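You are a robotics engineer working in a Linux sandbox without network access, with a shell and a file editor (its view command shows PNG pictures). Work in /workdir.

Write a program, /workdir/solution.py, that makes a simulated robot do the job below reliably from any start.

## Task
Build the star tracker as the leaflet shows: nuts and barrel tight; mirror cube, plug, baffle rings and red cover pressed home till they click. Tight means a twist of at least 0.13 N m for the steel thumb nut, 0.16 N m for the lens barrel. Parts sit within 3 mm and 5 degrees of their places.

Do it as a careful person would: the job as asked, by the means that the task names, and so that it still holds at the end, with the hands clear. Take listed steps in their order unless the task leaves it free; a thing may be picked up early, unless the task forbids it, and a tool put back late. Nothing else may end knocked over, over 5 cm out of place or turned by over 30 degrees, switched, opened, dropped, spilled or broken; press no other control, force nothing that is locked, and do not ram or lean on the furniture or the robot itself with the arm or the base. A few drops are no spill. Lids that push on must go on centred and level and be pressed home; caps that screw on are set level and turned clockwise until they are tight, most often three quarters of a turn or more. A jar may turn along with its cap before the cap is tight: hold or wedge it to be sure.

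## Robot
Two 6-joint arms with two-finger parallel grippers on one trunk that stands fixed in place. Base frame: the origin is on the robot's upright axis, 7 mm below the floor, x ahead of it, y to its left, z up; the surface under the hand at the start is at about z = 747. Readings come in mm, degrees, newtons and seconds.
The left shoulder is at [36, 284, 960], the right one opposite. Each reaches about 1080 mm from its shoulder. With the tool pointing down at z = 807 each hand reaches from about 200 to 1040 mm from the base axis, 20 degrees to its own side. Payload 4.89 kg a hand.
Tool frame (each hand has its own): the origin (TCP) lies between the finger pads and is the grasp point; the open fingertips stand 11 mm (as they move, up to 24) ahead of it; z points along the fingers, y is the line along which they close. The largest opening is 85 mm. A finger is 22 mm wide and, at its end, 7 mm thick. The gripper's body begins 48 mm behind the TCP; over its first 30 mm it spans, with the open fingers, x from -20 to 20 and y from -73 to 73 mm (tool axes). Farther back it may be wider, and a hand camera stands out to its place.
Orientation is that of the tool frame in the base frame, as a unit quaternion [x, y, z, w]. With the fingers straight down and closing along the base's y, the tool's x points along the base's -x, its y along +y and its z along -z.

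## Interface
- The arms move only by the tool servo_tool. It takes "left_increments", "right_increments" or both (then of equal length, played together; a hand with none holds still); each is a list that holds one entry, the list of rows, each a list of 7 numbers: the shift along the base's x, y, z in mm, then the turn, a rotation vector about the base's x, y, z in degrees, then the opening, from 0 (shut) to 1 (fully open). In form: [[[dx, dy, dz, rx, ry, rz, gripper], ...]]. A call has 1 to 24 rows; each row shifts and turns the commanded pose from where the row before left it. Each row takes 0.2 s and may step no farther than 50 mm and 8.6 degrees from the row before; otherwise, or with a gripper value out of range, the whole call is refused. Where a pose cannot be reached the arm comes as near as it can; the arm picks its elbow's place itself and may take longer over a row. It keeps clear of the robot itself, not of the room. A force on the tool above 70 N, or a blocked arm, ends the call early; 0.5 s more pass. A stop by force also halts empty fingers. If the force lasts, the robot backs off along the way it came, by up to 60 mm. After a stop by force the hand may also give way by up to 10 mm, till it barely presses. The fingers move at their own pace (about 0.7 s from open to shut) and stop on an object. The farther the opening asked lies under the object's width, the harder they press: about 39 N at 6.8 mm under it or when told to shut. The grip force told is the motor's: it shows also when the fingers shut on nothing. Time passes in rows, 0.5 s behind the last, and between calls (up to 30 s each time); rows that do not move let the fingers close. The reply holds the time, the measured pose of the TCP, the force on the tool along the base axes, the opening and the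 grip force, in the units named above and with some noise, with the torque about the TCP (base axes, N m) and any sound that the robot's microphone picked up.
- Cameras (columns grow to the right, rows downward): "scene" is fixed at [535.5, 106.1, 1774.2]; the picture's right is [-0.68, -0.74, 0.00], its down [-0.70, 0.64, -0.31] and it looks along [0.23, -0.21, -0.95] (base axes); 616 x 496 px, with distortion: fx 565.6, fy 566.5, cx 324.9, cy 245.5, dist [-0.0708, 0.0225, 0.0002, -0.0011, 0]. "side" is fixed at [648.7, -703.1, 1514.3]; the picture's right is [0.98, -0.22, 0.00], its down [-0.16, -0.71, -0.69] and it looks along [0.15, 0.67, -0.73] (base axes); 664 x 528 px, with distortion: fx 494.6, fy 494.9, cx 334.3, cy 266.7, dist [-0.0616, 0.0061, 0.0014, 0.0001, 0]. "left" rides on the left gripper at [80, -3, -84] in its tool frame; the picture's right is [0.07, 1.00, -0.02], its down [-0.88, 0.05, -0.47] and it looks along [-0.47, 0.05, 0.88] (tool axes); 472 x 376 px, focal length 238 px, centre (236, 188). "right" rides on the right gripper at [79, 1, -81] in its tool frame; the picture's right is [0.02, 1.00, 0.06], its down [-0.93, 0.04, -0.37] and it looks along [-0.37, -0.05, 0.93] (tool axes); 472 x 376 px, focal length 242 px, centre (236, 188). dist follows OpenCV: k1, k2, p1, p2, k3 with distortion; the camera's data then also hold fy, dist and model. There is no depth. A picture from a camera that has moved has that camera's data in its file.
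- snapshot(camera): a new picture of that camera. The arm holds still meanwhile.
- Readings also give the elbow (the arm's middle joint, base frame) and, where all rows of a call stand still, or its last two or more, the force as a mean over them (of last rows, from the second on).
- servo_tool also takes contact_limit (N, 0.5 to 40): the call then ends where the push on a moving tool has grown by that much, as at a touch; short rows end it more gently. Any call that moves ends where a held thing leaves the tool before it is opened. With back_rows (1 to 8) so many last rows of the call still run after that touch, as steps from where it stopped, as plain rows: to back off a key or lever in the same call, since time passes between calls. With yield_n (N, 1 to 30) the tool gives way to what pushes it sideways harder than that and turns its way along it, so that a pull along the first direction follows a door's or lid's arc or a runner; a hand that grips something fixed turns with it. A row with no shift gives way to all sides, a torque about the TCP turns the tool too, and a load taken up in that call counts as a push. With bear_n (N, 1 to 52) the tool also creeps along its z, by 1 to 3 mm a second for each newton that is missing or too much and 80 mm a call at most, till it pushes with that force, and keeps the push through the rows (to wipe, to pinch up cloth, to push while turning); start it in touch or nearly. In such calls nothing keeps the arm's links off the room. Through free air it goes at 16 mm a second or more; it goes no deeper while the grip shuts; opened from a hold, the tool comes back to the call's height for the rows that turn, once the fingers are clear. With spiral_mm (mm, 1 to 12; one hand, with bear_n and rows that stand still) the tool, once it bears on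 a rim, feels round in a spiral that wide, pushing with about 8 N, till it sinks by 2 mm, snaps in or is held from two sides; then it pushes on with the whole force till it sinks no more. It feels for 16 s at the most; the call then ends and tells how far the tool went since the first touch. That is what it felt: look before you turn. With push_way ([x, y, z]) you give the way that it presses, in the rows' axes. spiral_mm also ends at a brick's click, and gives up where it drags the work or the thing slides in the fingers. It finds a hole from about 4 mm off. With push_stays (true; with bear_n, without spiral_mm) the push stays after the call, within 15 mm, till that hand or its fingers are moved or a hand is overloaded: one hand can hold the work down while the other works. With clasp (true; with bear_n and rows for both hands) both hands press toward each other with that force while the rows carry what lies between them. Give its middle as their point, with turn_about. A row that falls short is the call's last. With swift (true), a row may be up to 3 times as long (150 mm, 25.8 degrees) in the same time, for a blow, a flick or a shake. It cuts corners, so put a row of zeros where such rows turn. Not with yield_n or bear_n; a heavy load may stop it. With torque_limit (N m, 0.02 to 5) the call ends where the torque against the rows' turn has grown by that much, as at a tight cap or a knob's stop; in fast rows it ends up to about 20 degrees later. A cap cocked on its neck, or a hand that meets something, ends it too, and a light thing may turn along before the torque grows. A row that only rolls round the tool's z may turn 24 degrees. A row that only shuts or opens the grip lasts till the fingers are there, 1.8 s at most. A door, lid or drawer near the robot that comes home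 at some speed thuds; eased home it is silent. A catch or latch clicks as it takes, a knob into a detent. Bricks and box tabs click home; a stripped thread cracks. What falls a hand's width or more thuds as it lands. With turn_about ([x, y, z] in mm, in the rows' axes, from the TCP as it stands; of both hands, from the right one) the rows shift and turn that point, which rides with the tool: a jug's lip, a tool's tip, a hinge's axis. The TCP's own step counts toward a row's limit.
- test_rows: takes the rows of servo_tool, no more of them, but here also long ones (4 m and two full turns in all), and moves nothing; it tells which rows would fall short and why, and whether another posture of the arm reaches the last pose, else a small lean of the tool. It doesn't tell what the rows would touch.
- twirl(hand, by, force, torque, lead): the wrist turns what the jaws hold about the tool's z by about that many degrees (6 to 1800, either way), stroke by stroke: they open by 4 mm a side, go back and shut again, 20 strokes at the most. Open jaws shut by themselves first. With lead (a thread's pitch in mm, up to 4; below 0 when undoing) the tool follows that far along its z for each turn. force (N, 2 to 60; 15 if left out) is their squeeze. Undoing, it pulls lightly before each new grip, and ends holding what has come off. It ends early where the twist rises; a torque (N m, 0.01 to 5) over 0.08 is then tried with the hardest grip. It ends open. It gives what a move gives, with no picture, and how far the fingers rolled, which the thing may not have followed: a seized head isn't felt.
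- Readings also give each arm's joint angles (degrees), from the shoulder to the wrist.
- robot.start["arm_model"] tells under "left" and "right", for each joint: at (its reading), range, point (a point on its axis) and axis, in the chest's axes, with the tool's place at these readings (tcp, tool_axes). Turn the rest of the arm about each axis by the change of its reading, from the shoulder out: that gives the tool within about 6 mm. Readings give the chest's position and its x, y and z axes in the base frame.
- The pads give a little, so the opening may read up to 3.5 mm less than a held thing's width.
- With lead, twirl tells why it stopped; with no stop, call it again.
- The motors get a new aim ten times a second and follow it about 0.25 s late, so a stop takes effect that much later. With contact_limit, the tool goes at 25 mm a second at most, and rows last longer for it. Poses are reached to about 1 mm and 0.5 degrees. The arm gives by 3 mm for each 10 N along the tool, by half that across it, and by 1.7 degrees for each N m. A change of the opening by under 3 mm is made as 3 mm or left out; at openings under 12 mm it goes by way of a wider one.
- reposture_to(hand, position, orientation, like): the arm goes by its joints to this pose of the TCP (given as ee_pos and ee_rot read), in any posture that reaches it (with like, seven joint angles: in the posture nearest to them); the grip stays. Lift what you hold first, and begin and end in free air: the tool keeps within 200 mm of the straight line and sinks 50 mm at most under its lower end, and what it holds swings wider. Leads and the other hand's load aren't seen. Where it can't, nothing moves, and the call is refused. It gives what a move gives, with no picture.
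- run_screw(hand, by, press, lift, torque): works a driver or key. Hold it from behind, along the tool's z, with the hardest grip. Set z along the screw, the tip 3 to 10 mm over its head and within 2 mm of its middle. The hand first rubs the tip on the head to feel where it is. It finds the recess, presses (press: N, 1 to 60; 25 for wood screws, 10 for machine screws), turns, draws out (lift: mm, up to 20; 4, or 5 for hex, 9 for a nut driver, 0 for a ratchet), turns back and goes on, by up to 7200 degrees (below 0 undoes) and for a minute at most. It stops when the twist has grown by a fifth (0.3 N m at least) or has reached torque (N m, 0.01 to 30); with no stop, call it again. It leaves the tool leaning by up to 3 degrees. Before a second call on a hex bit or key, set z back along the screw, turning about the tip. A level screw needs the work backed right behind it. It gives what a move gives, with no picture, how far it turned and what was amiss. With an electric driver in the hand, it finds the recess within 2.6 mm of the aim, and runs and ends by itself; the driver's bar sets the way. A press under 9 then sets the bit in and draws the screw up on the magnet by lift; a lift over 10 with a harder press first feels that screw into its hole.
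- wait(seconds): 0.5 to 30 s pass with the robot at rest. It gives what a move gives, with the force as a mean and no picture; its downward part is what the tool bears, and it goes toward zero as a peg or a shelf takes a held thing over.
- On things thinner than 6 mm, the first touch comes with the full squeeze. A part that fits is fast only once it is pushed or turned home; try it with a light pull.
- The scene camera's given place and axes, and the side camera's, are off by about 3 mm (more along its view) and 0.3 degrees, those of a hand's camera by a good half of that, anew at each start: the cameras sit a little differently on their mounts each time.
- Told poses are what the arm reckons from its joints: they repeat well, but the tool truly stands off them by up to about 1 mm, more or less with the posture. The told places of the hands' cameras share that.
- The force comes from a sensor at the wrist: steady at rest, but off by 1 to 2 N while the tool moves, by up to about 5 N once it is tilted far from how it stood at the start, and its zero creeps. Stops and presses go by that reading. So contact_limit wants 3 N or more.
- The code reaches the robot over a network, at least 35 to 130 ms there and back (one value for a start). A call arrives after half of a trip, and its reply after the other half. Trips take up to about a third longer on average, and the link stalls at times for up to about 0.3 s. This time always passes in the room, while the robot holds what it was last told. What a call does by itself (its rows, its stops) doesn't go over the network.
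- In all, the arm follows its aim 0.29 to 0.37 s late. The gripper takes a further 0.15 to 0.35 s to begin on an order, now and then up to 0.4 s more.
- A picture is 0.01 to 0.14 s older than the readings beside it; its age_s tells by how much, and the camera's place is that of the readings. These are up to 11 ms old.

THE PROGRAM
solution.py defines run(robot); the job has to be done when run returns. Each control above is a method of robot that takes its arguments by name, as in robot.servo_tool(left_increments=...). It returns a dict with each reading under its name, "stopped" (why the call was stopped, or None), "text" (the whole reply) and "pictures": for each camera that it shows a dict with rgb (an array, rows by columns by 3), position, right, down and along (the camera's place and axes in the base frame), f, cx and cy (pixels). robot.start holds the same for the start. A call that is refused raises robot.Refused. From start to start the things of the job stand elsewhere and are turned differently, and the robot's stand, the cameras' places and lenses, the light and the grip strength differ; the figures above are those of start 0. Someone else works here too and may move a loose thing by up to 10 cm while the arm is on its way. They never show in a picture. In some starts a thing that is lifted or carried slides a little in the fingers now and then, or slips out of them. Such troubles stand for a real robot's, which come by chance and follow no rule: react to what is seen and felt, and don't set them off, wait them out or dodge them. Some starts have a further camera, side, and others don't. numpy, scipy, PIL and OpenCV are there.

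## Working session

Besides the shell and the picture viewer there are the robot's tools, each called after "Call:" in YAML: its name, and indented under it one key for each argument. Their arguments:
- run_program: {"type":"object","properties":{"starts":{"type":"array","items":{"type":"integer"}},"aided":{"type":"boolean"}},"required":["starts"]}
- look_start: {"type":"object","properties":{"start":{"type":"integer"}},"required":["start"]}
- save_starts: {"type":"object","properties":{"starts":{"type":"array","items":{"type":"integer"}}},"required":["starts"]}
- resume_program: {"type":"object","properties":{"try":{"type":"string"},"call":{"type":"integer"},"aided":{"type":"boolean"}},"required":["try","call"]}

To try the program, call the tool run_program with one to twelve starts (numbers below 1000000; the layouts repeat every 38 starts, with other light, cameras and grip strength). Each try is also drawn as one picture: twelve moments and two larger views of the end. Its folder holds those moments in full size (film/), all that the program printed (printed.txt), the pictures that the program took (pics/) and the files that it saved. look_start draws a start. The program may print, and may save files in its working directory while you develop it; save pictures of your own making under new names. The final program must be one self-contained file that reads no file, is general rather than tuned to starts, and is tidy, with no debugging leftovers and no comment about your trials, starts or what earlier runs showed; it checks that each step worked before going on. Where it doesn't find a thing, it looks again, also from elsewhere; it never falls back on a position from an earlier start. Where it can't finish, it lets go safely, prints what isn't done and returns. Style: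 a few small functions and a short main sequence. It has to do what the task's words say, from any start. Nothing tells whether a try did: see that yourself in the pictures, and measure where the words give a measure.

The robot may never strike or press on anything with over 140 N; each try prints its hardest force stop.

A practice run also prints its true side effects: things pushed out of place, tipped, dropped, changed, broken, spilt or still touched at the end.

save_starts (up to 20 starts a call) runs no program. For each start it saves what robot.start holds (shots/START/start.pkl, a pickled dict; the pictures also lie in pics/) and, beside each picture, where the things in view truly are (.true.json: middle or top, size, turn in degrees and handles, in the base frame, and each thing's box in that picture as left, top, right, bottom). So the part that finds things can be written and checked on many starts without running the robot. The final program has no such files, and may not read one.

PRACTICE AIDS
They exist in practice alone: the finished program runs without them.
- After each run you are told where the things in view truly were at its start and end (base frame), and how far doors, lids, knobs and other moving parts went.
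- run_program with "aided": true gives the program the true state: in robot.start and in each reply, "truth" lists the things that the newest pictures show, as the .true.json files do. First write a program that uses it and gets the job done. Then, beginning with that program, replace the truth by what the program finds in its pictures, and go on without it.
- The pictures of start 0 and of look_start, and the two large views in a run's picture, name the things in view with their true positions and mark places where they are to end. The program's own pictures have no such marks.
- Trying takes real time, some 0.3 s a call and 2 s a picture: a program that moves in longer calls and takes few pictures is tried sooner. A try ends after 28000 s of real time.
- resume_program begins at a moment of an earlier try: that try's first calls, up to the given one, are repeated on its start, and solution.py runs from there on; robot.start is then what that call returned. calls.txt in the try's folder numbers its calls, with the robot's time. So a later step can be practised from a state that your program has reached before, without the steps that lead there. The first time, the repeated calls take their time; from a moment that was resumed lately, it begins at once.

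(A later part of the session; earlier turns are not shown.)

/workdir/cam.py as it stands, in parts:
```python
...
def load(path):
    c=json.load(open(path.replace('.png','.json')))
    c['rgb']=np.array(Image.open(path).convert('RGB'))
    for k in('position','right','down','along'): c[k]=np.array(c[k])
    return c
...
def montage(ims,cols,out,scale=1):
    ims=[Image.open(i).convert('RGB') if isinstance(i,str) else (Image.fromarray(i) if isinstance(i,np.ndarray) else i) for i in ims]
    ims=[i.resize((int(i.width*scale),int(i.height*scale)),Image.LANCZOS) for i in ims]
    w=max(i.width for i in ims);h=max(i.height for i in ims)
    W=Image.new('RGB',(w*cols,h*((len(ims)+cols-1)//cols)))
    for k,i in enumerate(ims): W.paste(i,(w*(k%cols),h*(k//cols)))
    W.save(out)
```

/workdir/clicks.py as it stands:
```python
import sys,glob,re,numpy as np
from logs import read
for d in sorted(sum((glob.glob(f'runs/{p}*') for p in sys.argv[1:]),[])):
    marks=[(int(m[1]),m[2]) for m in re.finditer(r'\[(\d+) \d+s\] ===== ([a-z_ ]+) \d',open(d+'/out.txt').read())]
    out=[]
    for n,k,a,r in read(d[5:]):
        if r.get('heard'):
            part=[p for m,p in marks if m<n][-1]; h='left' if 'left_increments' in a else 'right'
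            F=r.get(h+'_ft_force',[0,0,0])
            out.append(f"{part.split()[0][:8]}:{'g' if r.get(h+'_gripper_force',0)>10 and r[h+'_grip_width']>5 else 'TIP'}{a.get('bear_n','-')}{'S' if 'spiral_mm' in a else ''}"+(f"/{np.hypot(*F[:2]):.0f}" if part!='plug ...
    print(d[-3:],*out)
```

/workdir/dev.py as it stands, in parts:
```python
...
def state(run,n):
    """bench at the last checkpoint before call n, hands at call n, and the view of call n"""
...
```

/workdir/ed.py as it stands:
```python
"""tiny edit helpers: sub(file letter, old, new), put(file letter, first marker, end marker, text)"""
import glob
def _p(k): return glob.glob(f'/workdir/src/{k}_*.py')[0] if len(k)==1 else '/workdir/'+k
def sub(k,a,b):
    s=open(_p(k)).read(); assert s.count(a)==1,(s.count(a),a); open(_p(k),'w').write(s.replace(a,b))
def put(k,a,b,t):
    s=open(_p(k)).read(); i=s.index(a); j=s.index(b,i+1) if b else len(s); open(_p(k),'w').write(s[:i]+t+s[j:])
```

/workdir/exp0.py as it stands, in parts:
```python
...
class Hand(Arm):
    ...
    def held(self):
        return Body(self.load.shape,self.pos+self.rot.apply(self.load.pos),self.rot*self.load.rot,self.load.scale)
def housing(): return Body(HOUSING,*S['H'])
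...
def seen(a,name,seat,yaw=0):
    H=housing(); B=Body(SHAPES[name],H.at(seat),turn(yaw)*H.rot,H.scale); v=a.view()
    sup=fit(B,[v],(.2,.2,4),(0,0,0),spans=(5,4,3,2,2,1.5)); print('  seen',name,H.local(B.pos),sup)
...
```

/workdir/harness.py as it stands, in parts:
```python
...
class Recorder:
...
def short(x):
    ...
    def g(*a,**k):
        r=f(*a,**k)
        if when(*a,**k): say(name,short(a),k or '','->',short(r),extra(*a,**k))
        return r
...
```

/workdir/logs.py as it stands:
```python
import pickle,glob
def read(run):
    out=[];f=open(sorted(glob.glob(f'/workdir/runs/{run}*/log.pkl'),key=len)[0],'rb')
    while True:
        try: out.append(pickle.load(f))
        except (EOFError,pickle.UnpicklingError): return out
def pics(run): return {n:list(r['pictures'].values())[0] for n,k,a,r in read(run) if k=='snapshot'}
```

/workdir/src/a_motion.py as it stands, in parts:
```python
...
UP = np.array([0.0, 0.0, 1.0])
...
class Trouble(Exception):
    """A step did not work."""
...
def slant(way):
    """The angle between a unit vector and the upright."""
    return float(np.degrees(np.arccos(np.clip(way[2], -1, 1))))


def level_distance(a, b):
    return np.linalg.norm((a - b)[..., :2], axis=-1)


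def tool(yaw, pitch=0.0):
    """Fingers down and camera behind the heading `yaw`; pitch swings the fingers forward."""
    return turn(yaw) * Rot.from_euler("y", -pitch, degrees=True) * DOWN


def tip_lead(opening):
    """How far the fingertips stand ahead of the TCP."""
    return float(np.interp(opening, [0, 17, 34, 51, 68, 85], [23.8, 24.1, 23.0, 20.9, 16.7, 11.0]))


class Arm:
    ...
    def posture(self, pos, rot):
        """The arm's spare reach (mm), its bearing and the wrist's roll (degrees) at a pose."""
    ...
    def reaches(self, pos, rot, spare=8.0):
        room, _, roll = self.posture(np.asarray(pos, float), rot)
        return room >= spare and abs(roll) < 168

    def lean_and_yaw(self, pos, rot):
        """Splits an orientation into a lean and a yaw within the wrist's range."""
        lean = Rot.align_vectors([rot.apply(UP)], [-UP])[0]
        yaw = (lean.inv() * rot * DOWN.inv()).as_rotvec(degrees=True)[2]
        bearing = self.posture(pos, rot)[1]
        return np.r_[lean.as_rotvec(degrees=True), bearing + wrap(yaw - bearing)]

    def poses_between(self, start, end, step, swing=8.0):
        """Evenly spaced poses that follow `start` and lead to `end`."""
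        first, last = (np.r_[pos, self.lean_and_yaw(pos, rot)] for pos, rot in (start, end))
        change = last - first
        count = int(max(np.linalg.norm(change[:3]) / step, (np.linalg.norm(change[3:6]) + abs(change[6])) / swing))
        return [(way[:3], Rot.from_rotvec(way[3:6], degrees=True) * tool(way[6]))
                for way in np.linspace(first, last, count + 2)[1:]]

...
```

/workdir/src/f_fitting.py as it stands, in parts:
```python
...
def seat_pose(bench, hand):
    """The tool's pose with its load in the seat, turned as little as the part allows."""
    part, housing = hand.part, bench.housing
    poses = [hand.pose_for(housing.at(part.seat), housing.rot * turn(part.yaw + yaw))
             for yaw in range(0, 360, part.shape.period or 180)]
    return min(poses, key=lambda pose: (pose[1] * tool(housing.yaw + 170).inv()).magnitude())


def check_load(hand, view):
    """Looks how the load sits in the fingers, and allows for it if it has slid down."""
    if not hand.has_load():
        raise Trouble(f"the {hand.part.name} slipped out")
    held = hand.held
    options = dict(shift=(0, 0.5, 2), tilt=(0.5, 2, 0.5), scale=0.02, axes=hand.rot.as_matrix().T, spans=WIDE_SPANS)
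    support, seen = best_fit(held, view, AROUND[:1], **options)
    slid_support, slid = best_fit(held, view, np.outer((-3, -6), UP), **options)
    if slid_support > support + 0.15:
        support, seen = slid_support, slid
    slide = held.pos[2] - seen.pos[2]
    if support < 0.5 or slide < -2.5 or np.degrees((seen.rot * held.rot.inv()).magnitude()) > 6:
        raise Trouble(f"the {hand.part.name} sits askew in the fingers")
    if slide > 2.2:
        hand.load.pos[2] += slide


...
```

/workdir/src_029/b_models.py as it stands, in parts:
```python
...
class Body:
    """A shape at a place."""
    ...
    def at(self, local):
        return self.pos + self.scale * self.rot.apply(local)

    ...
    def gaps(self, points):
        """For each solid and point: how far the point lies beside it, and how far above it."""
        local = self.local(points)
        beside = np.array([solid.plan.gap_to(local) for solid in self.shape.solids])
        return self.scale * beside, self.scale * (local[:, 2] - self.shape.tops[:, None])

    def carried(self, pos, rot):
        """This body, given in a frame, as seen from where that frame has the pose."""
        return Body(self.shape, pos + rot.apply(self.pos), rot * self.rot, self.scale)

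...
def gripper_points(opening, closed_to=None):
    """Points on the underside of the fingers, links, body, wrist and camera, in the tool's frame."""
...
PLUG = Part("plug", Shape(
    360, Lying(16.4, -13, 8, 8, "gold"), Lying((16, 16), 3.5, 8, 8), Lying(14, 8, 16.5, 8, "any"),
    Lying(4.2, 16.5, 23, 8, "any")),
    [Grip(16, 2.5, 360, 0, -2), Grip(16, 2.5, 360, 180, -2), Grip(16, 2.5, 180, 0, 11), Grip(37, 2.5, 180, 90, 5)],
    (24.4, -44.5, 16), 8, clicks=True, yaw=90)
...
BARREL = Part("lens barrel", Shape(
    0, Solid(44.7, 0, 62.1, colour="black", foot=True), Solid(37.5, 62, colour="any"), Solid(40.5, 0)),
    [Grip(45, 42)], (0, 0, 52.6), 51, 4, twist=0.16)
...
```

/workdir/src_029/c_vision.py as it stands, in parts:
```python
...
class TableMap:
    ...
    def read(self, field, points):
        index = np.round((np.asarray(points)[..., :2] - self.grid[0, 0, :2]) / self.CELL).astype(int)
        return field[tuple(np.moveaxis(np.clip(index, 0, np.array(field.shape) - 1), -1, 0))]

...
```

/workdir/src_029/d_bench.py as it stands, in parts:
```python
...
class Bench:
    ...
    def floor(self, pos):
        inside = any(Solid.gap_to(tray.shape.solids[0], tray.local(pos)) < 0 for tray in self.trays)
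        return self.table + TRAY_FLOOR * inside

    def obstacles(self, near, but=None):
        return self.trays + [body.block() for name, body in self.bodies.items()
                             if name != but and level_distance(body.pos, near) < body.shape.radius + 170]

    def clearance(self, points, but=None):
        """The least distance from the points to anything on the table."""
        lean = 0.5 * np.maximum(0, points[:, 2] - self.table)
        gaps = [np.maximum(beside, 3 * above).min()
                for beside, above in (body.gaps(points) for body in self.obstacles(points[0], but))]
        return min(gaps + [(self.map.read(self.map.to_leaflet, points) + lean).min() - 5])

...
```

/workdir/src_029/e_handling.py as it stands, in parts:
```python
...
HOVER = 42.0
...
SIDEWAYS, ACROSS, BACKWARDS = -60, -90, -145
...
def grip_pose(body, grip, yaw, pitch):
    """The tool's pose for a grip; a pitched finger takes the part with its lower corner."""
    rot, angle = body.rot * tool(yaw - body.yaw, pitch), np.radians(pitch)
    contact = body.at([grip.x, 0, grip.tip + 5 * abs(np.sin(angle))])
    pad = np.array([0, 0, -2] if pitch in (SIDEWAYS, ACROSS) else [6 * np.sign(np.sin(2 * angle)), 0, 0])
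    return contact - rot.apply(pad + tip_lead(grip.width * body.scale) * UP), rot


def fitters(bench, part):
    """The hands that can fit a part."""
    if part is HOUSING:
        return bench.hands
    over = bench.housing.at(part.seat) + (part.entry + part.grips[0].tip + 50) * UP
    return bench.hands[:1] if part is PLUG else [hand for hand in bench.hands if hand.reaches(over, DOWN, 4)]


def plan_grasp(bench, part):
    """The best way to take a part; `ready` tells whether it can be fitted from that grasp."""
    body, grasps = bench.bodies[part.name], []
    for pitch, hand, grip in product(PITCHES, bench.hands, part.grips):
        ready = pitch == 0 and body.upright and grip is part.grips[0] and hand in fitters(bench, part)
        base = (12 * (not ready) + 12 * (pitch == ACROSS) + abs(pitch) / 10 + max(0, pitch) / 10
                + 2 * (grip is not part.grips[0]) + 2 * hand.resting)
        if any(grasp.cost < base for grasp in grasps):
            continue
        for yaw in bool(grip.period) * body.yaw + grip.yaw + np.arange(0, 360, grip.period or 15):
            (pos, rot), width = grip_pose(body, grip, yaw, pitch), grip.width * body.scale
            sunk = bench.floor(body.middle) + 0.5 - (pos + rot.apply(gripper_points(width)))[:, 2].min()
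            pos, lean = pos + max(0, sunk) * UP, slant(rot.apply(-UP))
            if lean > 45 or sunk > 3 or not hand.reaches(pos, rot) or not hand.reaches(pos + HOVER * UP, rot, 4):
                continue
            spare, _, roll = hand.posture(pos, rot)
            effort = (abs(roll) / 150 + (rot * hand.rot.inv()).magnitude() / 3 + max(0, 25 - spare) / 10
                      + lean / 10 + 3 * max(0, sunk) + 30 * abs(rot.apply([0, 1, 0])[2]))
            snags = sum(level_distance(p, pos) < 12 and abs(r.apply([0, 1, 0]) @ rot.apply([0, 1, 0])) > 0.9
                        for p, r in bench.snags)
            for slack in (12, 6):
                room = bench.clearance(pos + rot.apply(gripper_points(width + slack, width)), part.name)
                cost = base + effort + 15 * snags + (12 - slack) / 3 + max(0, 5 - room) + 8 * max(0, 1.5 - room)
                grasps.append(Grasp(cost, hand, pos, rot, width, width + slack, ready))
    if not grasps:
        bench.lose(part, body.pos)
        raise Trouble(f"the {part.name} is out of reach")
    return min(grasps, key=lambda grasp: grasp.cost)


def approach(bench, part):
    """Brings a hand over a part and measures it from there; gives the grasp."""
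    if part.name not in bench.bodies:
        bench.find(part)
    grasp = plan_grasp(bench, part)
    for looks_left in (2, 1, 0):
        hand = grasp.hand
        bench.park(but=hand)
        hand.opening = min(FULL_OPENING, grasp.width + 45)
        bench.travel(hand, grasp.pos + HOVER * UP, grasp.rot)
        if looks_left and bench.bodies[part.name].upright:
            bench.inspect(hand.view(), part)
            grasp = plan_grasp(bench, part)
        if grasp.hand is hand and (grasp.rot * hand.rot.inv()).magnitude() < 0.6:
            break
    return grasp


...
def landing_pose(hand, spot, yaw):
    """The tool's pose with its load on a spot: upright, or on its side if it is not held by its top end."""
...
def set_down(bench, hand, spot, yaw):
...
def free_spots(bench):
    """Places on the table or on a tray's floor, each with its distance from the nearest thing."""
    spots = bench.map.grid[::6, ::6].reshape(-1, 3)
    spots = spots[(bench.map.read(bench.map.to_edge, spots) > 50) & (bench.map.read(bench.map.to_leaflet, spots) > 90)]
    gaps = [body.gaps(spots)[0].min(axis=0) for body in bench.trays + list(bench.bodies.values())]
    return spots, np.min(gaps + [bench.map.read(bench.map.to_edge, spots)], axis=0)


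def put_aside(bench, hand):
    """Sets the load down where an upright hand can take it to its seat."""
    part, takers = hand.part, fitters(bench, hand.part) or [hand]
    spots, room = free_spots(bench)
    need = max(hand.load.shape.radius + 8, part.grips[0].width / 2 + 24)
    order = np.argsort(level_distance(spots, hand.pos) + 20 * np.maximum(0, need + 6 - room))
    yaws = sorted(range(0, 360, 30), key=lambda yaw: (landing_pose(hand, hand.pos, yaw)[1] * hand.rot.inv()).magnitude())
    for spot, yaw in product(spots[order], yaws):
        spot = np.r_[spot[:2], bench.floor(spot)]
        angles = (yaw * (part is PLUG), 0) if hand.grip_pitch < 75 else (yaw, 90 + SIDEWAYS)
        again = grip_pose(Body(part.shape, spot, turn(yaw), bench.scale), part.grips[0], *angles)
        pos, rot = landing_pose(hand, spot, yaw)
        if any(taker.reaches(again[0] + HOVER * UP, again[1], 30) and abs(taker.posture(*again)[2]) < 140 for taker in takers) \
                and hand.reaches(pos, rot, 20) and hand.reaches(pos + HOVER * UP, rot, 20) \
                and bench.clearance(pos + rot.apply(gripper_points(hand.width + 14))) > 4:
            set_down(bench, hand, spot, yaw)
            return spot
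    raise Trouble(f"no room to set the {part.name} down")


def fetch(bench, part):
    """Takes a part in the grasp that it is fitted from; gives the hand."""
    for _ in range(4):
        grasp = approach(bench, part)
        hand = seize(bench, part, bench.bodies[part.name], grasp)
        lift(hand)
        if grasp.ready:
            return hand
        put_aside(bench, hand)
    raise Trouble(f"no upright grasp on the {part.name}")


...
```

Call:
run_program:
  starts: [156,157,158,159,160,161,162,163]

```text
start 156: the program ran to its end; ended at 1532 s after 721 calls; force stops 0; side effects: none; picture: runs/030_start156/film.png
truly, at the start (base frame, mm): tracker housing middle [763.0, 72.0, 762.0], turned 156.0 degrees; detector board middle [815.0, 235.0, 742.0], turned 91.0 degrees; lens mount middle [815.0, 375.0, 744.0], turned 57.0 degrees; purple lens cell middle [730.0, 215.0, 743.0], turned -97.0 degrees; green lens cell middle [718.0, 343.0, 743.0], turned 152.0 degrees; blue lens cell middle [712.0, 287.0, 743.0], turned 148.0 degrees; red lens cell middle [724.0, 417.0, 743.0], turned -150.0 degrees; steel thumb nut middle [651.0, 203.0, 744.0], turned 173.0 degrees; steel thumb nut middle [648.0, 263.0, 744.0], turned 111.0 degrees; lens barrel middle [759.0, -231.0, 764.0], turned -84.0 degrees; smallest baffle ring middle [939.0, -301.0, 745.0], turned 154.0 degrees; small baffle ring middle [780.0, -304.0, 745.0], turned -25.0 degrees; large baffle ring middle [859.0, -162.0, 745.0], turned 30.0 degrees; largest baffle ring middle [926.0, -222.0, 745.0], turned 71.0 degrees; baffle cover middle [819.0, -380.0, 743.0], turned -76.0 degrees; mirror cube middle [681.0, 324.0, 743.0], turned 13.0 degrees
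truly, at the end (base frame, mm): tracker housing middle [758.0, -9.0, 762.0], turned 171.0 degrees; detector board middle [758.0, -10.0, 770.0], turned -9.0 degrees; lens mount middle [758.0, -10.0, 777.0], turned 171.0 degrees; purple lens cell middle [758.0, -10.0, 789.0], turned -106.0 degrees; green lens cell middle [758.0, -10.0, 800.0], turned 114.0 degrees; blue lens cell middle [758.0, -10.0, 810.0], turned 139.0 degrees; red lens cell middle [758.0, -10.0, 820.0], turned 111.0 degrees; steel thumb nut middle [792.0, -15.0, 788.0], turned 125.0 degrees; steel thumb nut middle [723.0, -4.0, 788.0], turned -36.0 degrees; lens barrel middle [758.0, -10.0, 808.0], turned -125.0 degrees; smallest baffle ring middle [758.0, -10.0, 842.0], turned 143.0 degrees; small baffle ring middle [758.0, -10.0, 857.0], turned -34.0 degrees; large baffle ring middle [758.0, -10.0, 872.0], turned 81.0 degrees; largest baffle ring middle [758.0, -10.0, 887.0], turned 47.0 degrees; baffle cover middle [758.0, -10.0, 899.0], turned -61.0 degrees; mirror cube middle [820.0, -19.0, 767.0], turned -9.0 degrees
DROP housing | near thumb nut is not where it seemed to be | DROP near thumb nut | plug is not home | red lens cell was taken for the blue lens cell | DROP smallest baffle ring | largest baffle ring was taken for the small baffle ring | DROP largest baffle ring | The star tracker is built. |

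start 157: the program ran to its end; ended at 1965 s after 835 calls; force stops 0; side effects: none; picture: runs/030_start157/film.png
truly, at the start (base frame, mm): tracker housing middle [841.0, 15.0, 770.0], turned 73.0 degrees; detector board middle [846.0, 215.0, 749.0], turned 0.0 degrees; lens mount middle [882.0, 377.0, 751.0], turned -131.0 degrees; purple lens cell middle [739.0, 233.0, 750.0], turned -94.0 degrees; green lens cell middle [775.0, 380.0, 750.0], turned 151.0 degrees; blue lens cell middle [744.0, 307.0, 750.0], turned 121.0 degrees; red lens cell middle [797.0, 429.0, 750.0], turned 111.0 degrees; steel thumb nut middle [647.0, 273.0, 751.0], turned 81.0 degrees; steel thumb nut middle [669.0, 328.0, 751.0], turned -127.0 degrees; lens barrel middle [805.0, -174.0, 772.0], turned 23.0 degrees; smallest baffle ring middle [803.0, -281.0, 752.0], turned -97.0 degrees; small baffle ring middle [981.0, -288.0, 752.0], turned 134.0 degrees; large baffle ring middle [903.0, -143.0, 752.0], turned 163.0 degrees; largest baffle ring middle [931.0, -235.0, 752.0], turned -87.0 degrees; baffle cover middle [855.0, -339.0, 750.0], turned -20.0 degrees; mirror cube middle [704.0, 368.0, 751.0], turned -160.0 degrees
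truly, at the end (base frame, mm): tracker housing middle [764.0, -15.0, 770.0], turned 179.0 degrees; lens mount middle [764.0, -15.0, 787.0], turned 179.0 degrees; purple lens cell middle [764.0, -15.0, 800.0], turned -156.0 degrees; green lens cell middle [765.0, -15.0, 810.0], turned -151.0 degrees; blue lens cell middle [765.0, -15.0, 821.0], turned 119.0 degrees; red lens cell middle [765.0, -15.0, 832.0], turned 66.0 degrees; steel thumb nut middle [801.0, -16.0, 798.0], turned -48.0 degrees; steel thumb nut middle [727.0, -14.0, 798.0], turned 100.0 degrees; lens barrel middle [764.0, -15.0, 820.0], turned -27.0 degrees; smallest baffle ring middle [764.0, -15.0, 855.0], turned -98.0 degrees; small baffle ring middle [764.0, -15.0, 871.0], turned 133.0 degrees; large baffle ring middle [764.0, -15.0, 887.0], turned -164.0 degrees; largest baffle ring middle [764.0, -15.0, 903.0], turned -87.0 degrees; baffle cover middle [764.0, -15.0, 915.0], turned -5.0 degrees; mirror cube middle [831.0, -16.0, 776.0], turned -91.0 degrees; shorting plug middle [741.0, 23.0, 761.0], turned 179.0 degrees
DROP housing | detector board is not where it seemed to be | plug is not home | red lens cell was taken for the green lens cell | DROP lens barrel | smallest baffle ring is not where it seemed to be | largest baffle ring was taken for the small baffle ring | largest baffle ring was taken for the large baffle ring | DROP large baffle ring | The star tracker is built. |

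start 158: the program ran to its end; ended at 1340 s after 659 calls; force stops 0; side effects: none; picture: runs/030_start158/film.png
truly, at the start (base frame, mm): tracker housing middle [790.0, 41.0, 779.0], turned 90.0 degrees; detector board middle [931.0, 204.0, 758.0], turned 22.0 degrees; lens mount middle [948.0, 334.0, 761.0], turned -95.0 degrees; purple lens cell middle [827.0, 230.0, 759.0], turned -29.0 degrees; green lens cell middle [865.0, 277.0, 759.0], turned -166.0 degrees; blue lens cell middle [871.0, 390.0, 759.0], turned 82.0 degrees; red lens cell middle [889.0, 329.0, 759.0], turned 8.0 degrees; steel thumb nut middle [742.0, 241.0, 760.0], turned 121.0 degrees; steel thumb nut middle [762.0, 279.0, 760.0], turned -1.0 degrees; lens barrel middle [724.0, -184.0, 781.0], turned -88.0 degrees; smallest baffle ring middle [709.0, -279.0, 762.0], turned -118.0 degrees; small baffle ring middle [849.0, -365.0, 762.0], turned 23.0 degrees; large baffle ring middle [691.0, -339.0, 762.0], turned -148.0 degrees; largest baffle ring middle [889.0, -190.0, 762.0], turned -28.0 degrees; baffle cover middle [849.0, -271.0, 759.0], turned -175.0 degrees; mirror cube middle [805.0, 346.0, 760.0], turned -114.0 degrees
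truly, at the end (base frame, mm): tracker housing middle [758.0, -14.0, 779.0], turned -171.0 degrees; detector board middle [758.0, -13.0, 788.0], turned 9.0 degrees; lens mount middle [759.0, -14.0, 795.0], turned 9.0 degrees; purple lens cell middle [759.0, -14.0, 808.0], turned 59.0 degrees; green lens cell middle [759.0, -14.0, 819.0], turned -156.0 degrees; blue lens cell middle [759.0, -14.0, 829.0], turned 60.0 degrees; red lens cell middle [759.0, -14.0, 840.0], turned 17.0 degrees; steel thumb nut middle [795.0, -8.0, 807.0], turned -53.0 degrees; steel thumb nut middle [721.0, -19.0, 807.0], turned -175.0 degrees; lens barrel middle [759.0, -14.0, 828.0], turned 148.0 degrees; smallest baffle ring middle [759.0, -14.0, 863.0], turned -139.0 degrees; small baffle ring middle [759.0, -14.0, 879.0], turned 38.0 degrees; large baffle ring middle [759.0, -14.0, 894.0], turned -140.0 degrees; largest baffle ring middle [759.0, -14.0, 910.0], turned -6.0 degrees; baffle cover middle [759.0, -14.0, 923.0], turned -166.0 degrees; mirror cube middle [823.0, -4.0, 785.0], turned -81.0 degrees
DROP housing | plug is not home | plug sits askew in the fingers | mirror cube is not where it seemed to be | green lens cell was taken for the purple lens cell | large baffle ring was taken for the small baffle ring | DROP largest baffle ring | The star tracker is built. |

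start 159: the program ran to its end; ended at 2715 s after 1146 calls; force stops 0; side effects: none; picture: runs/030_start159/film.png
truly, at the start (base frame, mm): tracker housing middle [689.0, 162.0, 775.0], turned 5.0 degrees; detector board middle [820.0, 305.0, 753.0], turned -68.0 degrees; lens mount middle [869.0, 432.0, 756.0], turned -111.0 degrees; purple lens cell middle [773.0, 393.0, 754.0], turned -35.0 degrees; green lens cell middle [741.0, 333.0, 754.0], turned -111.0 degrees; blue lens cell middle [813.0, 504.0, 754.0], turned -169.0 degrees; red lens cell middle [790.0, 451.0, 754.0], turned -34.0 degrees; steel thumb nut middle [689.0, 320.0, 756.0], turned -106.0 degrees; steel thumb nut middle [690.0, 417.0, 756.0], turned 143.0 degrees; lens barrel middle [775.0, -95.0, 776.0], turned 9.0 degrees; smallest baffle ring middle [885.0, -275.0, 757.0], turned -142.0 degrees; small baffle ring middle [770.0, -194.0, 757.0], turned 39.0 degrees; large baffle ring middle [918.0, -102.0, 757.0], turned 169.0 degrees; largest baffle ring middle [771.0, -262.0, 757.0], turned -39.0 degrees; baffle cover middle [895.0, -208.0, 754.0], turned 114.0 degrees; mirror cube middle [746.0, 441.0, 755.0], turned 8.0 degrees
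truly, at the end (base frame, mm): tracker housing middle [738.0, 26.0, 775.0], turned 179.0 degrees; detector board middle [738.0, 26.0, 783.0], turned -1.0 degrees; lens mount middle [738.0, 26.0, 791.0], turned 178.0 degrees; purple lens cell middle [739.0, 26.0, 803.0], turned -37.0 degrees; green lens cell middle [739.0, 26.0, 814.0], turned -111.0 degrees; blue lens cell middle [739.0, 26.0, 825.0], turned 163.0 degrees; red lens cell middle [739.0, 25.0, 835.0], turned -24.0 degrees; steel thumb nut middle [702.0, 27.0, 802.0], turned -60.0 degrees; steel thumb nut middle [775.0, 25.0, 802.0], turned -174.0 degrees; lens barrel middle [797.0, -122.0, 768.0], turned 0.0 degrees; smallest baffle ring middle [886.0, -276.0, 757.0], turned -142.0 degrees; small baffle ring middle [771.0, -206.0, 757.0], turned 36.0 degrees; large baffle ring middle [918.0, -102.0, 757.0], turned 169.0 degrees; largest baffle ring middle [772.0, -262.0, 757.0], turned -39.0 degrees; baffle cover middle [895.0, -208.0, 754.0], turned 114.0 degrees; mirror cube middle [803.0, 25.0, 781.0], turned -1.0 degrees
DROP housing | housing is not where it was set down | near thumb nut is not where it seemed to be | plug is not home | blue lens cell is not where it seemed to be | DROP red lens cell | lens barrel is not where it seemed to be | DROP lens barrel | Trying again: no upright grasp on the lens barrel | Trying again: no upright grasp on the lens barrel | Trying again: no upright grasp on the lens barrel | Trying again: no upright grasp on the lens barrel | Trying again: no upright grasp on the lens barrel | Trying again: no upright grasp on the lens barrel | Trying again: no upright grasp on the lens barrel | Trying again: no upright grasp on the lens barrel | Not done: lens barrel, smallest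 baffle ring, small baffle ring, large baffle ring, largest baffle ring, red cover |

start 160: the program ran to its end; ended at 1546 s after 727 calls; force stops 0; side effects: none; picture: runs/030_start160/film.png
truly, at the start (base frame, mm): tracker housing middle [884.0, -253.0, 762.0], turned 175.0 degrees; detector board middle [983.0, 24.0, 742.0], turned -151.0 degrees; lens mount middle [988.0, 202.0, 745.0], turned 68.0 degrees; purple lens cell middle [919.0, 165.0, 743.0], turned 14.0 degrees; green lens cell middle [916.0, 113.0, 743.0], turned 20.0 degrees; blue lens cell middle [895.0, 49.0, 743.0], turned -95.0 degrees; red lens cell middle [901.0, 215.0, 743.0], turned 89.0 degrees; steel thumb nut middle [826.0, 58.0, 745.0], turned 94.0 degrees; steel thumb nut middle [806.0, 100.0, 745.0], turned 147.0 degrees; lens barrel middle [671.0, -329.0, 765.0], turned -2.0 degrees; smallest baffle ring middle [779.0, -543.0, 746.0], turned 99.0 degrees; small baffle ring middle [644.0, -452.0, 746.0], turned 57.0 degrees; large baffle ring middle [765.0, -450.0, 746.0], turned 111.0 degrees; largest baffle ring middle [651.0, -552.0, 746.0], turned 8.0 degrees; baffle cover middle [807.0, -357.0, 743.0], turned -69.0 degrees; mirror cube middle [814.0, 155.0, 744.0], turned 68.0 degrees
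truly, at the end (base frame, mm): tracker housing middle [733.0, -82.0, 762.0], turned 170.0 degrees; detector board middle [734.0, -82.0, 771.0], turned -10.0 degrees; lens mount middle [733.0, -82.0, 778.0], turned -10.0 degrees; purple lens cell middle [734.0, -81.0, 790.0], turned 48.0 degrees; green lens cell middle [734.0, -81.0, 800.0], turned 11.0 degrees; blue lens cell middle [734.0, -81.0, 811.0], turned -90.0 degrees; red lens cell middle [734.0, -81.0, 821.0], turned 80.0 degrees; steel thumb nut middle [699.0, -76.0, 789.0], turned -132.0 degrees; steel thumb nut middle [768.0, -88.0, 789.0], turned -108.0 degrees; lens barrel middle [733.0, -82.0, 809.0], turned 119.0 degrees; smallest baffle ring middle [733.0, -82.0, 843.0], turned 106.0 degrees; small baffle ring middle [733.0, -82.0, 858.0], turned 63.0 degrees; large baffle ring middle [733.0, -82.0, 873.0], turned 117.0 degrees; largest baffle ring middle [733.0, -82.0, 888.0], turned 88.0 degrees; baffle cover middle [733.0, -82.0, 900.0], turned -88.0 degrees; mirror cube middle [796.0, -92.0, 768.0], turned 80.0 degrees
DROP housing | detector board is not where it seemed to be | DROP detector board | near thumb nut is not where it seemed to be | plug is not home | blue lens cell is not where it seemed to be | largest baffle ring was taken for the smallest baffle ring | DROP red cover | The star tracker is built. |

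start 161: the program ran to its end; ended at 1209 s after 588 calls; force stops 0; side effects: none; picture: runs/030_start161/film.png
truly, at the start (base frame, mm): tracker housing middle [717.0, 23.0, 781.0], turned -114.0 degrees; detector board middle [874.0, 206.0, 760.0], turned 48.0 degrees; lens mount middle [846.0, 373.0, 763.0], turned -92.0 degrees; purple lens cell middle [805.0, 193.0, 761.0], turned 31.0 degrees; green lens cell middle [738.0, 402.0, 761.0], turned 135.0 degrees; blue lens cell middle [761.0, 301.0, 761.0], turned 100.0 degrees; red lens cell middle [781.0, 241.0, 761.0], turned -122.0 degrees; steel thumb nut middle [695.0, 194.0, 762.0], turned 173.0 degrees; steel thumb nut middle [686.0, 226.0, 762.0], turned 164.0 degrees; lens barrel middle [717.0, -202.0, 783.0], turned 84.0 degrees; smallest baffle ring middle [780.0, -273.0, 764.0], turned 27.0 degrees; small baffle ring middle [904.0, -300.0, 764.0], turned -61.0 degrees; large baffle ring middle [825.0, -162.0, 764.0], turned 87.0 degrees; largest baffle ring middle [790.0, -352.0, 764.0], turned -45.0 degrees; baffle cover middle [869.0, -245.0, 761.0], turned -121.0 degrees; mirror cube middle [688.0, 325.0, 762.0], turned 119.0 degrees
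truly, at the end (base frame, mm): tracker housing middle [748.0, 4.0, 781.0], turned 178.0 degrees; detector board middle [748.0, 4.0, 790.0], turned -2.0 degrees; lens mount middle [747.0, 4.0, 798.0], turned 178.0 degrees; purple lens cell middle [747.0, 4.0, 810.0], turned 74.0 degrees; green lens cell middle [748.0, 4.0, 821.0], turned -151.0 degrees; blue lens cell middle [748.0, 3.0, 832.0], turned 98.0 degrees; red lens cell middle [748.0, 4.0, 842.0], turned -124.0 degrees; steel thumb nut middle [785.0, 3.0, 809.0], turned 88.0 degrees; steel thumb nut middle [711.0, 5.0, 809.0], turned 46.0 degrees; lens barrel middle [747.0, 4.0, 830.0], turned 142.0 degrees; smallest baffle ring middle [747.0, 4.0, 865.0], turned 25.0 degrees; small baffle ring middle [747.0, 4.0, 881.0], turned -48.0 degrees; large baffle ring middle [747.0, 4.0, 897.0], turned 85.0 degrees; largest baffle ring middle [747.0, 4.0, 912.0], turned -51.0 degrees; baffle cover middle [747.0, 4.0, 925.0], turned -123.0 degrees; mirror cube middle [814.0, 2.0, 787.0], turned 178.0 degrees
DROP housing | plug is not home | green lens cell was taken for the purple lens cell | small baffle ring was taken for the smallest baffle ring | The star tracker is built. |

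start 162: the program ran to its end; ended at 1868 s after 841 calls; force stops 0; side effects: none; picture: runs/030_start162/film.png
truly, at the start (base frame, mm): tracker housing middle [868.0, -265.0, 782.0], turned -157.0 degrees; detector board middle [849.0, -73.0, 760.0], turned -109.0 degrees; lens mount middle [906.0, 79.0, 763.0], turned -104.0 degrees; purple lens cell middle [819.0, 63.0, 761.0], turned -31.0 degrees; green lens cell middle [792.0, -58.0, 761.0], turned 152.0 degrees; blue lens cell middle [813.0, 5.0, 761.0], turned 84.0 degrees; red lens cell middle [835.0, 144.0, 761.0], turned 172.0 degrees; steel thumb nut middle [699.0, -12.0, 763.0], turned 32.0 degrees; steel thumb nut middle [739.0, 116.0, 763.0], turned -147.0 degrees; lens barrel middle [713.0, -430.0, 784.0], turned -75.0 degrees; smallest baffle ring middle [828.0, -625.0, 764.0], turned -37.0 degrees; small baffle ring middle [833.0, -488.0, 764.0], turned -100.0 degrees; large baffle ring middle [703.0, -527.0, 764.0], turned 51.0 degrees; largest baffle ring middle [694.0, -606.0, 764.0], turned -117.0 degrees; baffle cover middle [821.0, -552.0, 761.0], turned 151.0 degrees; mirror cube middle [728.0, 58.0, 762.0], turned -92.0 degrees
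truly, at the end (base frame, mm): tracker housing middle [708.0, -140.0, 782.0], turned 161.0 degrees; detector board middle [709.0, -140.0, 791.0], turned 161.0 degrees; lens mount middle [709.0, -141.0, 798.0], turned -19.0 degrees; purple lens cell middle [709.0, -141.0, 811.0], turned -64.0 degrees; green lens cell middle [709.0, -140.0, 822.0], turned -117.0 degrees; blue lens cell middle [709.0, -140.0, 832.0], turned 91.0 degrees; red lens cell middle [709.0, -140.0, 843.0], turned 153.0 degrees; steel thumb nut middle [674.0, -128.0, 810.0], turned 53.0 degrees; steel thumb nut middle [743.0, -152.0, 810.0], turned -88.0 degrees; lens barrel middle [709.0, -141.0, 831.0], turned 61.0 degrees; smallest baffle ring middle [709.0, -141.0, 866.0], turned -36.0 degrees; small baffle ring middle [709.0, -141.0, 881.0], turned -101.0 degrees; large baffle ring middle [709.0, -141.0, 897.0], turned 44.0 degrees; largest baffle ring middle [709.0, -141.0, 913.0], turned -128.0 degrees; baffle cover middle [709.0, -141.0, 925.0], turned 146.0 degrees; mirror cube middle [771.0, -161.0, 788.0], turned -109.0 degrees
DROP housing | detector board is not where it seemed to be | DROP lens mount | near thumb nut is not where it seemed to be | DROP near thumb nut | green lens cell is not where it seemed to be | DROP blue lens cell | right  row 7 (right hand): the held thing left the tool | small baffle ring was taken for the smallest baffle ring | DROP smallest baffle ring | DROP small baffle ring | DROP largest baffle ring | The star tracker is built. |

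start 163: the program ran to its end; ended at 1400 s after 638 calls; force stops 0; side effects: none; picture: runs/030_start163/film.png
truly, at the start (base frame, mm): tracker housing middle [895.0, 44.0, 767.0], turned 102.0 degrees; detector board middle [937.0, 245.0, 747.0], turned 35.0 degrees; lens mount middle [834.0, 362.0, 750.0], turned -54.0 degrees; purple lens cell middle [833.0, 252.0, 748.0], turned 120.0 degrees; green lens cell middle [776.0, 349.0, 748.0], turned 75.0 degrees; blue lens cell middle [872.0, 227.0, 748.0], turned 12.0 degrees; red lens cell middle [791.0, 296.0, 748.0], turned -156.0 degrees; steel thumb nut middle [790.0, 169.0, 750.0], turned -5.0 degrees; steel thumb nut middle [789.0, 200.0, 750.0], turned -7.0 degrees; lens barrel middle [791.0, -211.0, 770.0], turned -10.0 degrees; smallest baffle ring middle [794.0, -283.0, 751.0], turned 17.0 degrees; small baffle ring middle [896.0, -363.0, 751.0], turned 126.0 degrees; large baffle ring middle [903.0, -293.0, 751.0], turned 36.0 degrees; largest baffle ring middle [894.0, -195.0, 751.0], turned 103.0 degrees; baffle cover middle [770.0, -359.0, 748.0], turned 48.0 degrees; mirror cube middle [706.0, 261.0, 749.0], turned -25.0 degrees
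truly, at the end (base frame, mm): tracker housing middle [763.0, -16.0, 767.0], turned 170.0 degrees; detector board middle [763.0, -16.0, 776.0], turned -10.0 degrees; lens mount middle [763.0, -16.0, 783.0], turned -10.0 degrees; purple lens cell middle [763.0, -17.0, 795.0], turned 110.0 degrees; green lens cell middle [763.0, -17.0, 806.0], turned 50.0 degrees; blue lens cell middle [763.0, -17.0, 816.0], turned 16.0 degrees; red lens cell middle [764.0, -17.0, 826.0], turned -166.0 degrees; steel thumb nut middle [798.0, -22.0, 794.0], turned 123.0 degrees; steel thumb nut middle [728.0, -10.0, 794.0], turned 19.0 degrees; lens barrel middle [763.0, -16.0, 814.0], turned 85.0 degrees; smallest baffle ring middle [763.0, -16.0, 848.0], turned 8.0 degrees; small baffle ring middle [763.0, -16.0, 863.0], turned -171.0 degrees; large baffle ring middle [763.0, -16.0, 878.0], turned 26.0 degrees; largest baffle ring middle [763.0, -16.0, 893.0], turned 92.0 degrees; baffle cover middle [763.0, -16.0, 905.0], turned 128.0 degrees; mirror cube middle [825.0, -27.0, 773.0], turned 80.0 degrees
DROP housing | detector board is not where it seemed to be | plug is not home | mirror cube is not where it seemed to be | blue lens cell is not where it seemed to be | largest baffle ring was taken for the small baffle ring | The star tracker is built. |
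```

```bash
cd /workdir && python3 clicks.py 030; grep -A42 "DROP lens barrel" runs/030_start159/out.txt | cut -c1-190
```

```text
156 plug:g16 mirror:g27/3 smallest:g18/1 small:TIP27/3 large:g18/0 largest:g36/0 red:g18/1
157 plug:g16 mirror:g36/8 smallest:g36/3 small:g36/2 large:g36/3 largest:g27/2 red:g18/3
158 plug:g25 mirror:g27/5 smallest:g18/2 small:g27/1 large:g36/3 largest:g18/3 red:g18/3
159 plug:g25 mirror:g27/5
160 plug:g25 mirror:g27/2 smallest:g45/6 small:g18/6 large:g36/3 largest:g36/3 red:g27/3
161 plug:g33 mirror:g27/5 smallest:g36/1 small:g36/1 large:g36/4 largest:g36/3 red:g18/1
162 plug:g- mirror:g18/1 smallest:g36/3 small:g36/3 large:g36/3 largest:g36/3 red:g18/3
163 plug:g25 mirror:g20S/0 smallest:TIP27/8 small:g36/2 large:g18/2 largest:g36/1 red:g27/1
Trying again: the DROP lens barrel
[522 1184s] examine  lens barrel [ 763.8 -165.4  849.1]  -> 0.79 [ 768.4 -145.2  769.3]/6.3/L90 
[522 1184s] plan_grasp  lens barrel  -> right c35.9 [ 762.4 -100.2  788.8] [  0.   -3.3 -83.8] o12 False 
[527 1204s] seize  lens barrel [ 768.4 -145.2  769.3]/6.3/L90 right c35.9 [ 762.4 -100.2  788.8] [  0.   -3.3 -83.8] o12 False  -> r[ 762.4 -100.4  789.2]w43.2 
[532 1213s] set_down  r[ 786.1 -107.5  818.9]w55.6 [ 786.  -122.4  747.2] 270  ->  
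[541 1232s] examine  lens barrel [ 786.  -122.4  747.2]  -> 0.84 [ 784.5 -153.9  769.4]/-179.5/L90 
[541 1232s] plan_grasp  lens barrel  -> right c36.7 [ 785.8 -108.5  788.8] [ -0.5   4.6 -89.6] o12 False 
[546 1252s] seize  lens barrel [ 784.5 -153.9  769.4]/-179.5/L90 right c36.7 [ 785.8 -108.5  788.8] [ -0.5   4.6 -89.6] o12 False  -> r[ 786.2 -108.3  788.8]w43.2 
[551 1260s] set_down  r[ 797.1 -107.   819.6]w55.6 [ 796.8 -122.4  747.2] 270  ->  
[560 1279s] examine  lens barrel [ 796.8 -122.4  747.2]  -> 0.79 [ 794.3 -152.9  769.2]/179.8/L90 
[560 1279s] plan_grasp  lens barrel  -> right c35.4 [ 795.3 -107.5  788.7] [ -0.4   2.5 -90.2] o12 False 
[565 1300s] seize  lens barrel [ 794.3 -152.9  769.2]/179.8/L90 right c35.4 [ 795.3 -107.5  788.7] [ -0.4   2.5 -90.2] o12 False  -> r[ 794.4 -107.2  788.3]w43.2 
[570 1308s] set_down  r[ 796.7 -106.3  818.4]w55.6 [ 796.8 -122.4  747.2] 270  ->  
[579 1328s] examine  lens barrel [ 796.8 -122.4  747.2]  -> 0.85 [ 797.2 -151.8  769. ]/0.2/L90 
[579 1328s] plan_grasp  lens barrel  -> right c33.9 [ 797.  -106.5  788.9] [  0.1  -0.1 -89.8] o12 False 
[584 1347s] seize  lens barrel [ 797.2 -151.8  769. ]/0.2/L90 right c33.9 [ 797.  -106.5  788.9] [  0.1  -0.1 -89.8] o12 False  -> r[ 797.3 -106.7  789. ]w43.2 
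[589 1355s] set_down  r[ 796.4 -107.   819.3]w55.6 [ 796.8 -122.4  747.2] 270  ->  
Trying again: no upright grasp on the lens barrel
[601 1379s] examine  lens barrel [ 796.8 -122.4  747.2]  -> 0.87 [ 798.4 -152.4  769. ]/-0.2/L90 
[601 1379s] plan_grasp  lens barrel  -> right c36.1 [ 799.8 -107.2  788.9] [  0.2   3.7 -90.1] o12 False 
[606 1398s] seize  lens barrel [ 798.4 -152.4  769. ]/-0.2/L90 right c36.1 [ 799.8 -107.2  788.9] [  0.2   3.7 -90.1] o12 False  -> r[ 799.7 -107.1  789. ]w43.2 
[611 1406s] set_down  r[ 796.3 -106.3  819.4]w55.6 [ 796.8 -122.4  747.2] 270  ->  
[620 1426s] examine  lens barrel [ 796.8 -122.4  747.2]  -> 0.84 [ 797.9 -151.7  769.1]/-179.7/L90 
[620 1426s] plan_grasp  lens barrel  -> right c35.1 [ 798.4 -106.3  788.7] [ -0.3   2.1 -89.7] o12 False 
[625 1445s] seize  lens barrel [ 797.9 -151.7  769.1]/-179.7/L90 right c35.1 [ 798.4 -106.3  788.7] [ -0.3   2.1 -89.7] o12 False  -> r[ 798.1 -106.2  788.6]w43.2 
[630 1453s] set_down  r[ 796.2 -107.8  818.7]w55.6 [ 796.8 -122.4  747.2] 270  ->  
[639 1473s] examine  lens barrel [ 796.8 -122.4  747.2]  -> 0.85 [ 798.1 -152.6  769.2]/-179.7/L90 
[639 1473s] plan_grasp  lens barrel  -> right c35.1 [ 798.5 -107.1  788.6] [ -0.5   2.1 -89.7] o12 False 
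[644 1493s] seize  lens barrel [ 798.1 -152.6  769.2]/-179.7/L90 right c35.1 [ 798.5 -107.1  788.6] [ -0.5   2.1 -89.7] o12 False  -> r[ 798.2 -107.5  788.9]w43.2 
[649 1500s] set_down  r[ 796.5 -107.2  818.8]w55.6 [ 796.8 -122.4  747.2] 270  ->  
[658 1520s] examine  lens barrel [ 796.8 -122.4  747.2]  -> 0.85 [ 796.  -152.4  769. ]/-0.1/L90 
[658 1520s] plan_grasp  lens barrel  -> right c33.9 [ 796.1 -107.1  788.9] [  0.1   0.1 -90.1] o12 False 
[663 1540s] seize  lens barrel [ 796.  -152.4  769. ]/-0.1/L90 right c33.9 [ 796.1 -107.1  788.9] [  0.1   0.1 -90.1] o12 False  -> r[ 796.3 -107.   787.8]w43.2 
[668 1548s] set_down  r[ 797.4 -107.6  817.7]w55.6 [ 796.8 -122.4  747.2] 270  ->  
Trying again: no upright grasp on the lens barrel
[680 1572s] examine  lens barrel [ 796.8 -122.4  747.2]  -> 0.85 [ 797.3 -152.8  769.3]/179.9/L90 
[680 1572s] plan_grasp  lens barrel  -> right c35.3 [ 798.2 -107.3  788.8] [ -0.4   2.5 -90.1] o12 False 
[685 1592s] seize  lens barrel [ 797.3 -152.8  769.3]/179.9/L90 right c35.3 [ 798.2 -107.3  788.8] [ -0.4   2.5 -90.1] o12 False  -> r[ 798.2 -107.5  789.1]w43.2 
[690 1600s] set_down  r[ 797.4 -107.7  819.2]w55.6 [ 796.8 -122.4  747.2] 270  ->  
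[699 1620s] examine  lens barrel [ 796.8 -122.4  747.2]  -> 0.84 [ 798.3 -153.2  768.9]/0.2/L90 
[699 1620s] plan_grasp  lens barrel  -> right c35.9 [ 799.4 -108.   788.9] [  0.2   3.4 -89.8] o12 False 
[704 1640s] seize  lens barrel [ 798.3 -153.2  768.9]/0.2/L90 right c35.9 [ 799.4 -108.   788.9] [  0.2   3.4 -89.8] o12 False  -> r[ 799.6 -108.3  788.9]w43.2 
[709 1648s] set_down  r[ 796.8 -107.2  819.3]w55.6 [ 796.8 -122.4  747.2] 270  ->  
```

```bash
cd /workdir && cat > t35.py <<'EOF'
exec(open('dev.py').read())
b,h,v=state('030_start159',579)
body=Body(BARREL.shape,[797.2,-151.8,769.],Rot.from_euler('x',-90,degrees=True),b.scale); b.bodies[BARREL.name]=body
print(body.yaw,body.lean)
h=b.hands[1]
for yaw in range(0,360,15):
    pos,rot=grip_pose(body,BARREL.grips[0],yaw,SIDEWAYS)
    if slant(rot.apply(-UP))<32:
        pts=pos+rot.apply(gripper_points(49,43))
        print(yaw,pos,h.lean_and_yaw(pos,rot),[(g.reaches(pos,rot),g.posture(pos,rot)) for g in b.hands],b.clearance(pts,BARREL.name))
        for B in b.obstacles(pos,BARREL.name):
            be,ab=B.gaps(pts); m=np.maximum(be,3*ab); print(short(B),m.min().round(1),gripper_points(49,43)[m.min(0).argmin()])
montage([v.image.clip(0,255).astype(np.uint8)],1,'v/b.png',1)
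EOF
python3 t35.py
```

```text
0.0 89.99999999999999
270 [797.2 -97.2 786.2] [-30.  -0.   0. -90.] [(np.True_, (np.float64(88.91126849970681), np.float64(-19.052788879055964), np.float64(-68.25859520422743))), (np.True_, (np.float64(62.793882763039164), np.float64(22.089290223990318), np.float64(-115.10890928787511)))] -12.56874146609238
[795.6 405.  742.9]/70.0 205.6 [110.  25. -66.]
[ 838.1 -206.   742.9]/83.3 29.9 [11.  31.5 21.9]
[ 895.8 -212.2  747.2]/0.0 88.4 [-11.   31.5  21.9]
[ 771.6 -264.6  747.2]/0.0 125.1 [-11.  -26.5  21.9]
[ 917.1 -102.7  747.2]/-0.0 57.7 [ 0.  36.5  7.9]
[ 771.6 -196.2  747.2]/0.0 50.9 [-11.  -26.5  21.9]
[738.3  25.8 742.9]/178.7 -12.6 [110. -25. -66.]
```

```bash
cd /workdir && cat > e1.py <<'EOF'
from ed import *
put('e','def put_aside','def fetch','''def can_land(bench, hand, spot, yaw):
    """Whether the load can be set down so, and be gripped anew there by a hand that can fit it."""
    part, (pos, rot) = hand.part, landing_pose(hand, spot, yaw)
    new_rot = tool(yaw * (part is PLUG)) if hand.grip_pitch < 75 else tool(yaw, 90 + SIDEWAYS)
    new_pos = hand.load.carried(pos, rot).at(part.grips[0].tip * UP) - new_rot.apply(tip_lead(hand.width) * UP)
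    return (hand.reaches(pos, rot, 20) and hand.reaches(pos + HOVER * UP, rot, 20)
            and any(taker.reaches(new_pos + HOVER * UP, new_rot, 30) and abs(taker.posture(new_pos, new_rot)[2]) < 140
                    for taker in fitters(bench, part) or [hand])
            and bench.clearance(pos + rot.apply(gripper_points(hand.width + 14))) > 4
            and bench.clearance(new_pos + new_rot.apply(gripper_points(hand.width))) > 8)


def put_aside(bench, hand):
    """Sets the load down at the nearest place that has room for it."""
    spots, room = free_spots(bench)
    need = max(hand.load.shape.radius + 8, hand.part.grips[0].width / 2 + 24)
    order = np.argsort(level_distance(spots, hand.pos) + 20 * np.maximum(0, need + 6 - room))
    yaws = sorted(range(0, 360, 30), key=lambda yaw: swing(landing_pose(hand, hand.pos, yaw)[1], hand.rot))
    for spot, yaw in product(spots[order], yaws):
        spot = np.r_[spot[:2], bench.floor(spot)]
        if can_land(bench, hand, spot, yaw):
            set_down(bench, hand, spot, yaw)
            return spot
    raise Trouble(f"no room to set the {hand.part.name} down")


''')
sub('a','''def level_distance''','''def swing(a, b):
    """The angle between two orientations."""
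    return float(np.degrees((a * b.inv()).magnitude()))


def level_distance''')
sub('a','''step, swing=8.0):''','''step, turn_step=8.0):''')
sub('a','''        count = int(max(np.linalg.norm(change[:3]) / step, (np.linalg.norm(change[3:6]) + abs(change[6])) / swing))''',
'''        count = int(max(np.linalg.norm(change[:3]) / step, (np.linalg.norm(change[3:6]) + abs(change[6])) / turn_step))''')
sub('e','(rot * hand.rot.inv()).magnitude() / 3 +','swing(rot, hand.rot) / 170 +')
sub('e','(grasp.rot * hand.rot.inv()).magnitude() < 0.6','swing(grasp.rot, hand.rot) < 35')
sub('f','(pose[1] * tool(housing.yaw + 170).inv()).magnitude()','swing(pose[1], tool(housing.yaw + 170))')
sub('f','np.degrees((seen.rot * held.rot.inv()).magnitude()) > 6','swing(seen.rot, held.rot) > 6')
EOF
PYTHONPATH=. python3 e1.py; grep -n "swing" src/*.py | cut -c1-140; for f in runs/0[123]*/out.txt; do awk -v f=$f '/=====/{p=$4" "$5" "$6} /^Trying again.*(held thing left|slipped out|askew)/{print p}' $f; done | sed 's/ [0-9:]*$//; s/ [0-9:]* cpu//' | sort | uniq -c | sort -rn
```

```text
src/a_motion.py:55:def swing(a, b):
src/a_motion.py:65:    """Fingers down and camera behind the heading `yaw`; pitch swings the fingers forward."""
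src/d_bench.py:126:        for swing, height in zip((120, 40, -40, -120), heights):
src/d_bench.py:127:            pos, rot = spot + height * UP, tool(bearing + swing)
src/e_handling.py:44:            effort = (abs(roll) / 150 + swing(rot, hand.rot) / 170 + max(0, 25 - spare) / 10
src/e_handling.py:71:        if grasp.hand is hand and swing(grasp.rot, hand.rot) < 35:
src/e_handling.py:153:    yaws = sorted(range(0, 360, 30), key=lambda yaw: swing(landing_pose(hand, hand.pos, yaw)[1], hand.rot))
src/f_fitting.py:10:    return min(poses, key=lambda pose: swing(pose[1], tool(housing.yaw + 170)))
src/f_fitting.py:24:    if support < 0.5 or slide < -2.5 or swing(seen.rot, held.rot) > 6:
src/f_fitting.py:102:    # A stopped stroke swings back a little, so short plain ones come last.
     10 lens mount
      5 lens barrel
      4 set_up
      2 red lens cell
      2 plug
      2 blue lens cell
      1 smallest baffle ring
      1 small baffle ring
      1 red cover
      1 near thumb nut
      1 far thumb nut
```

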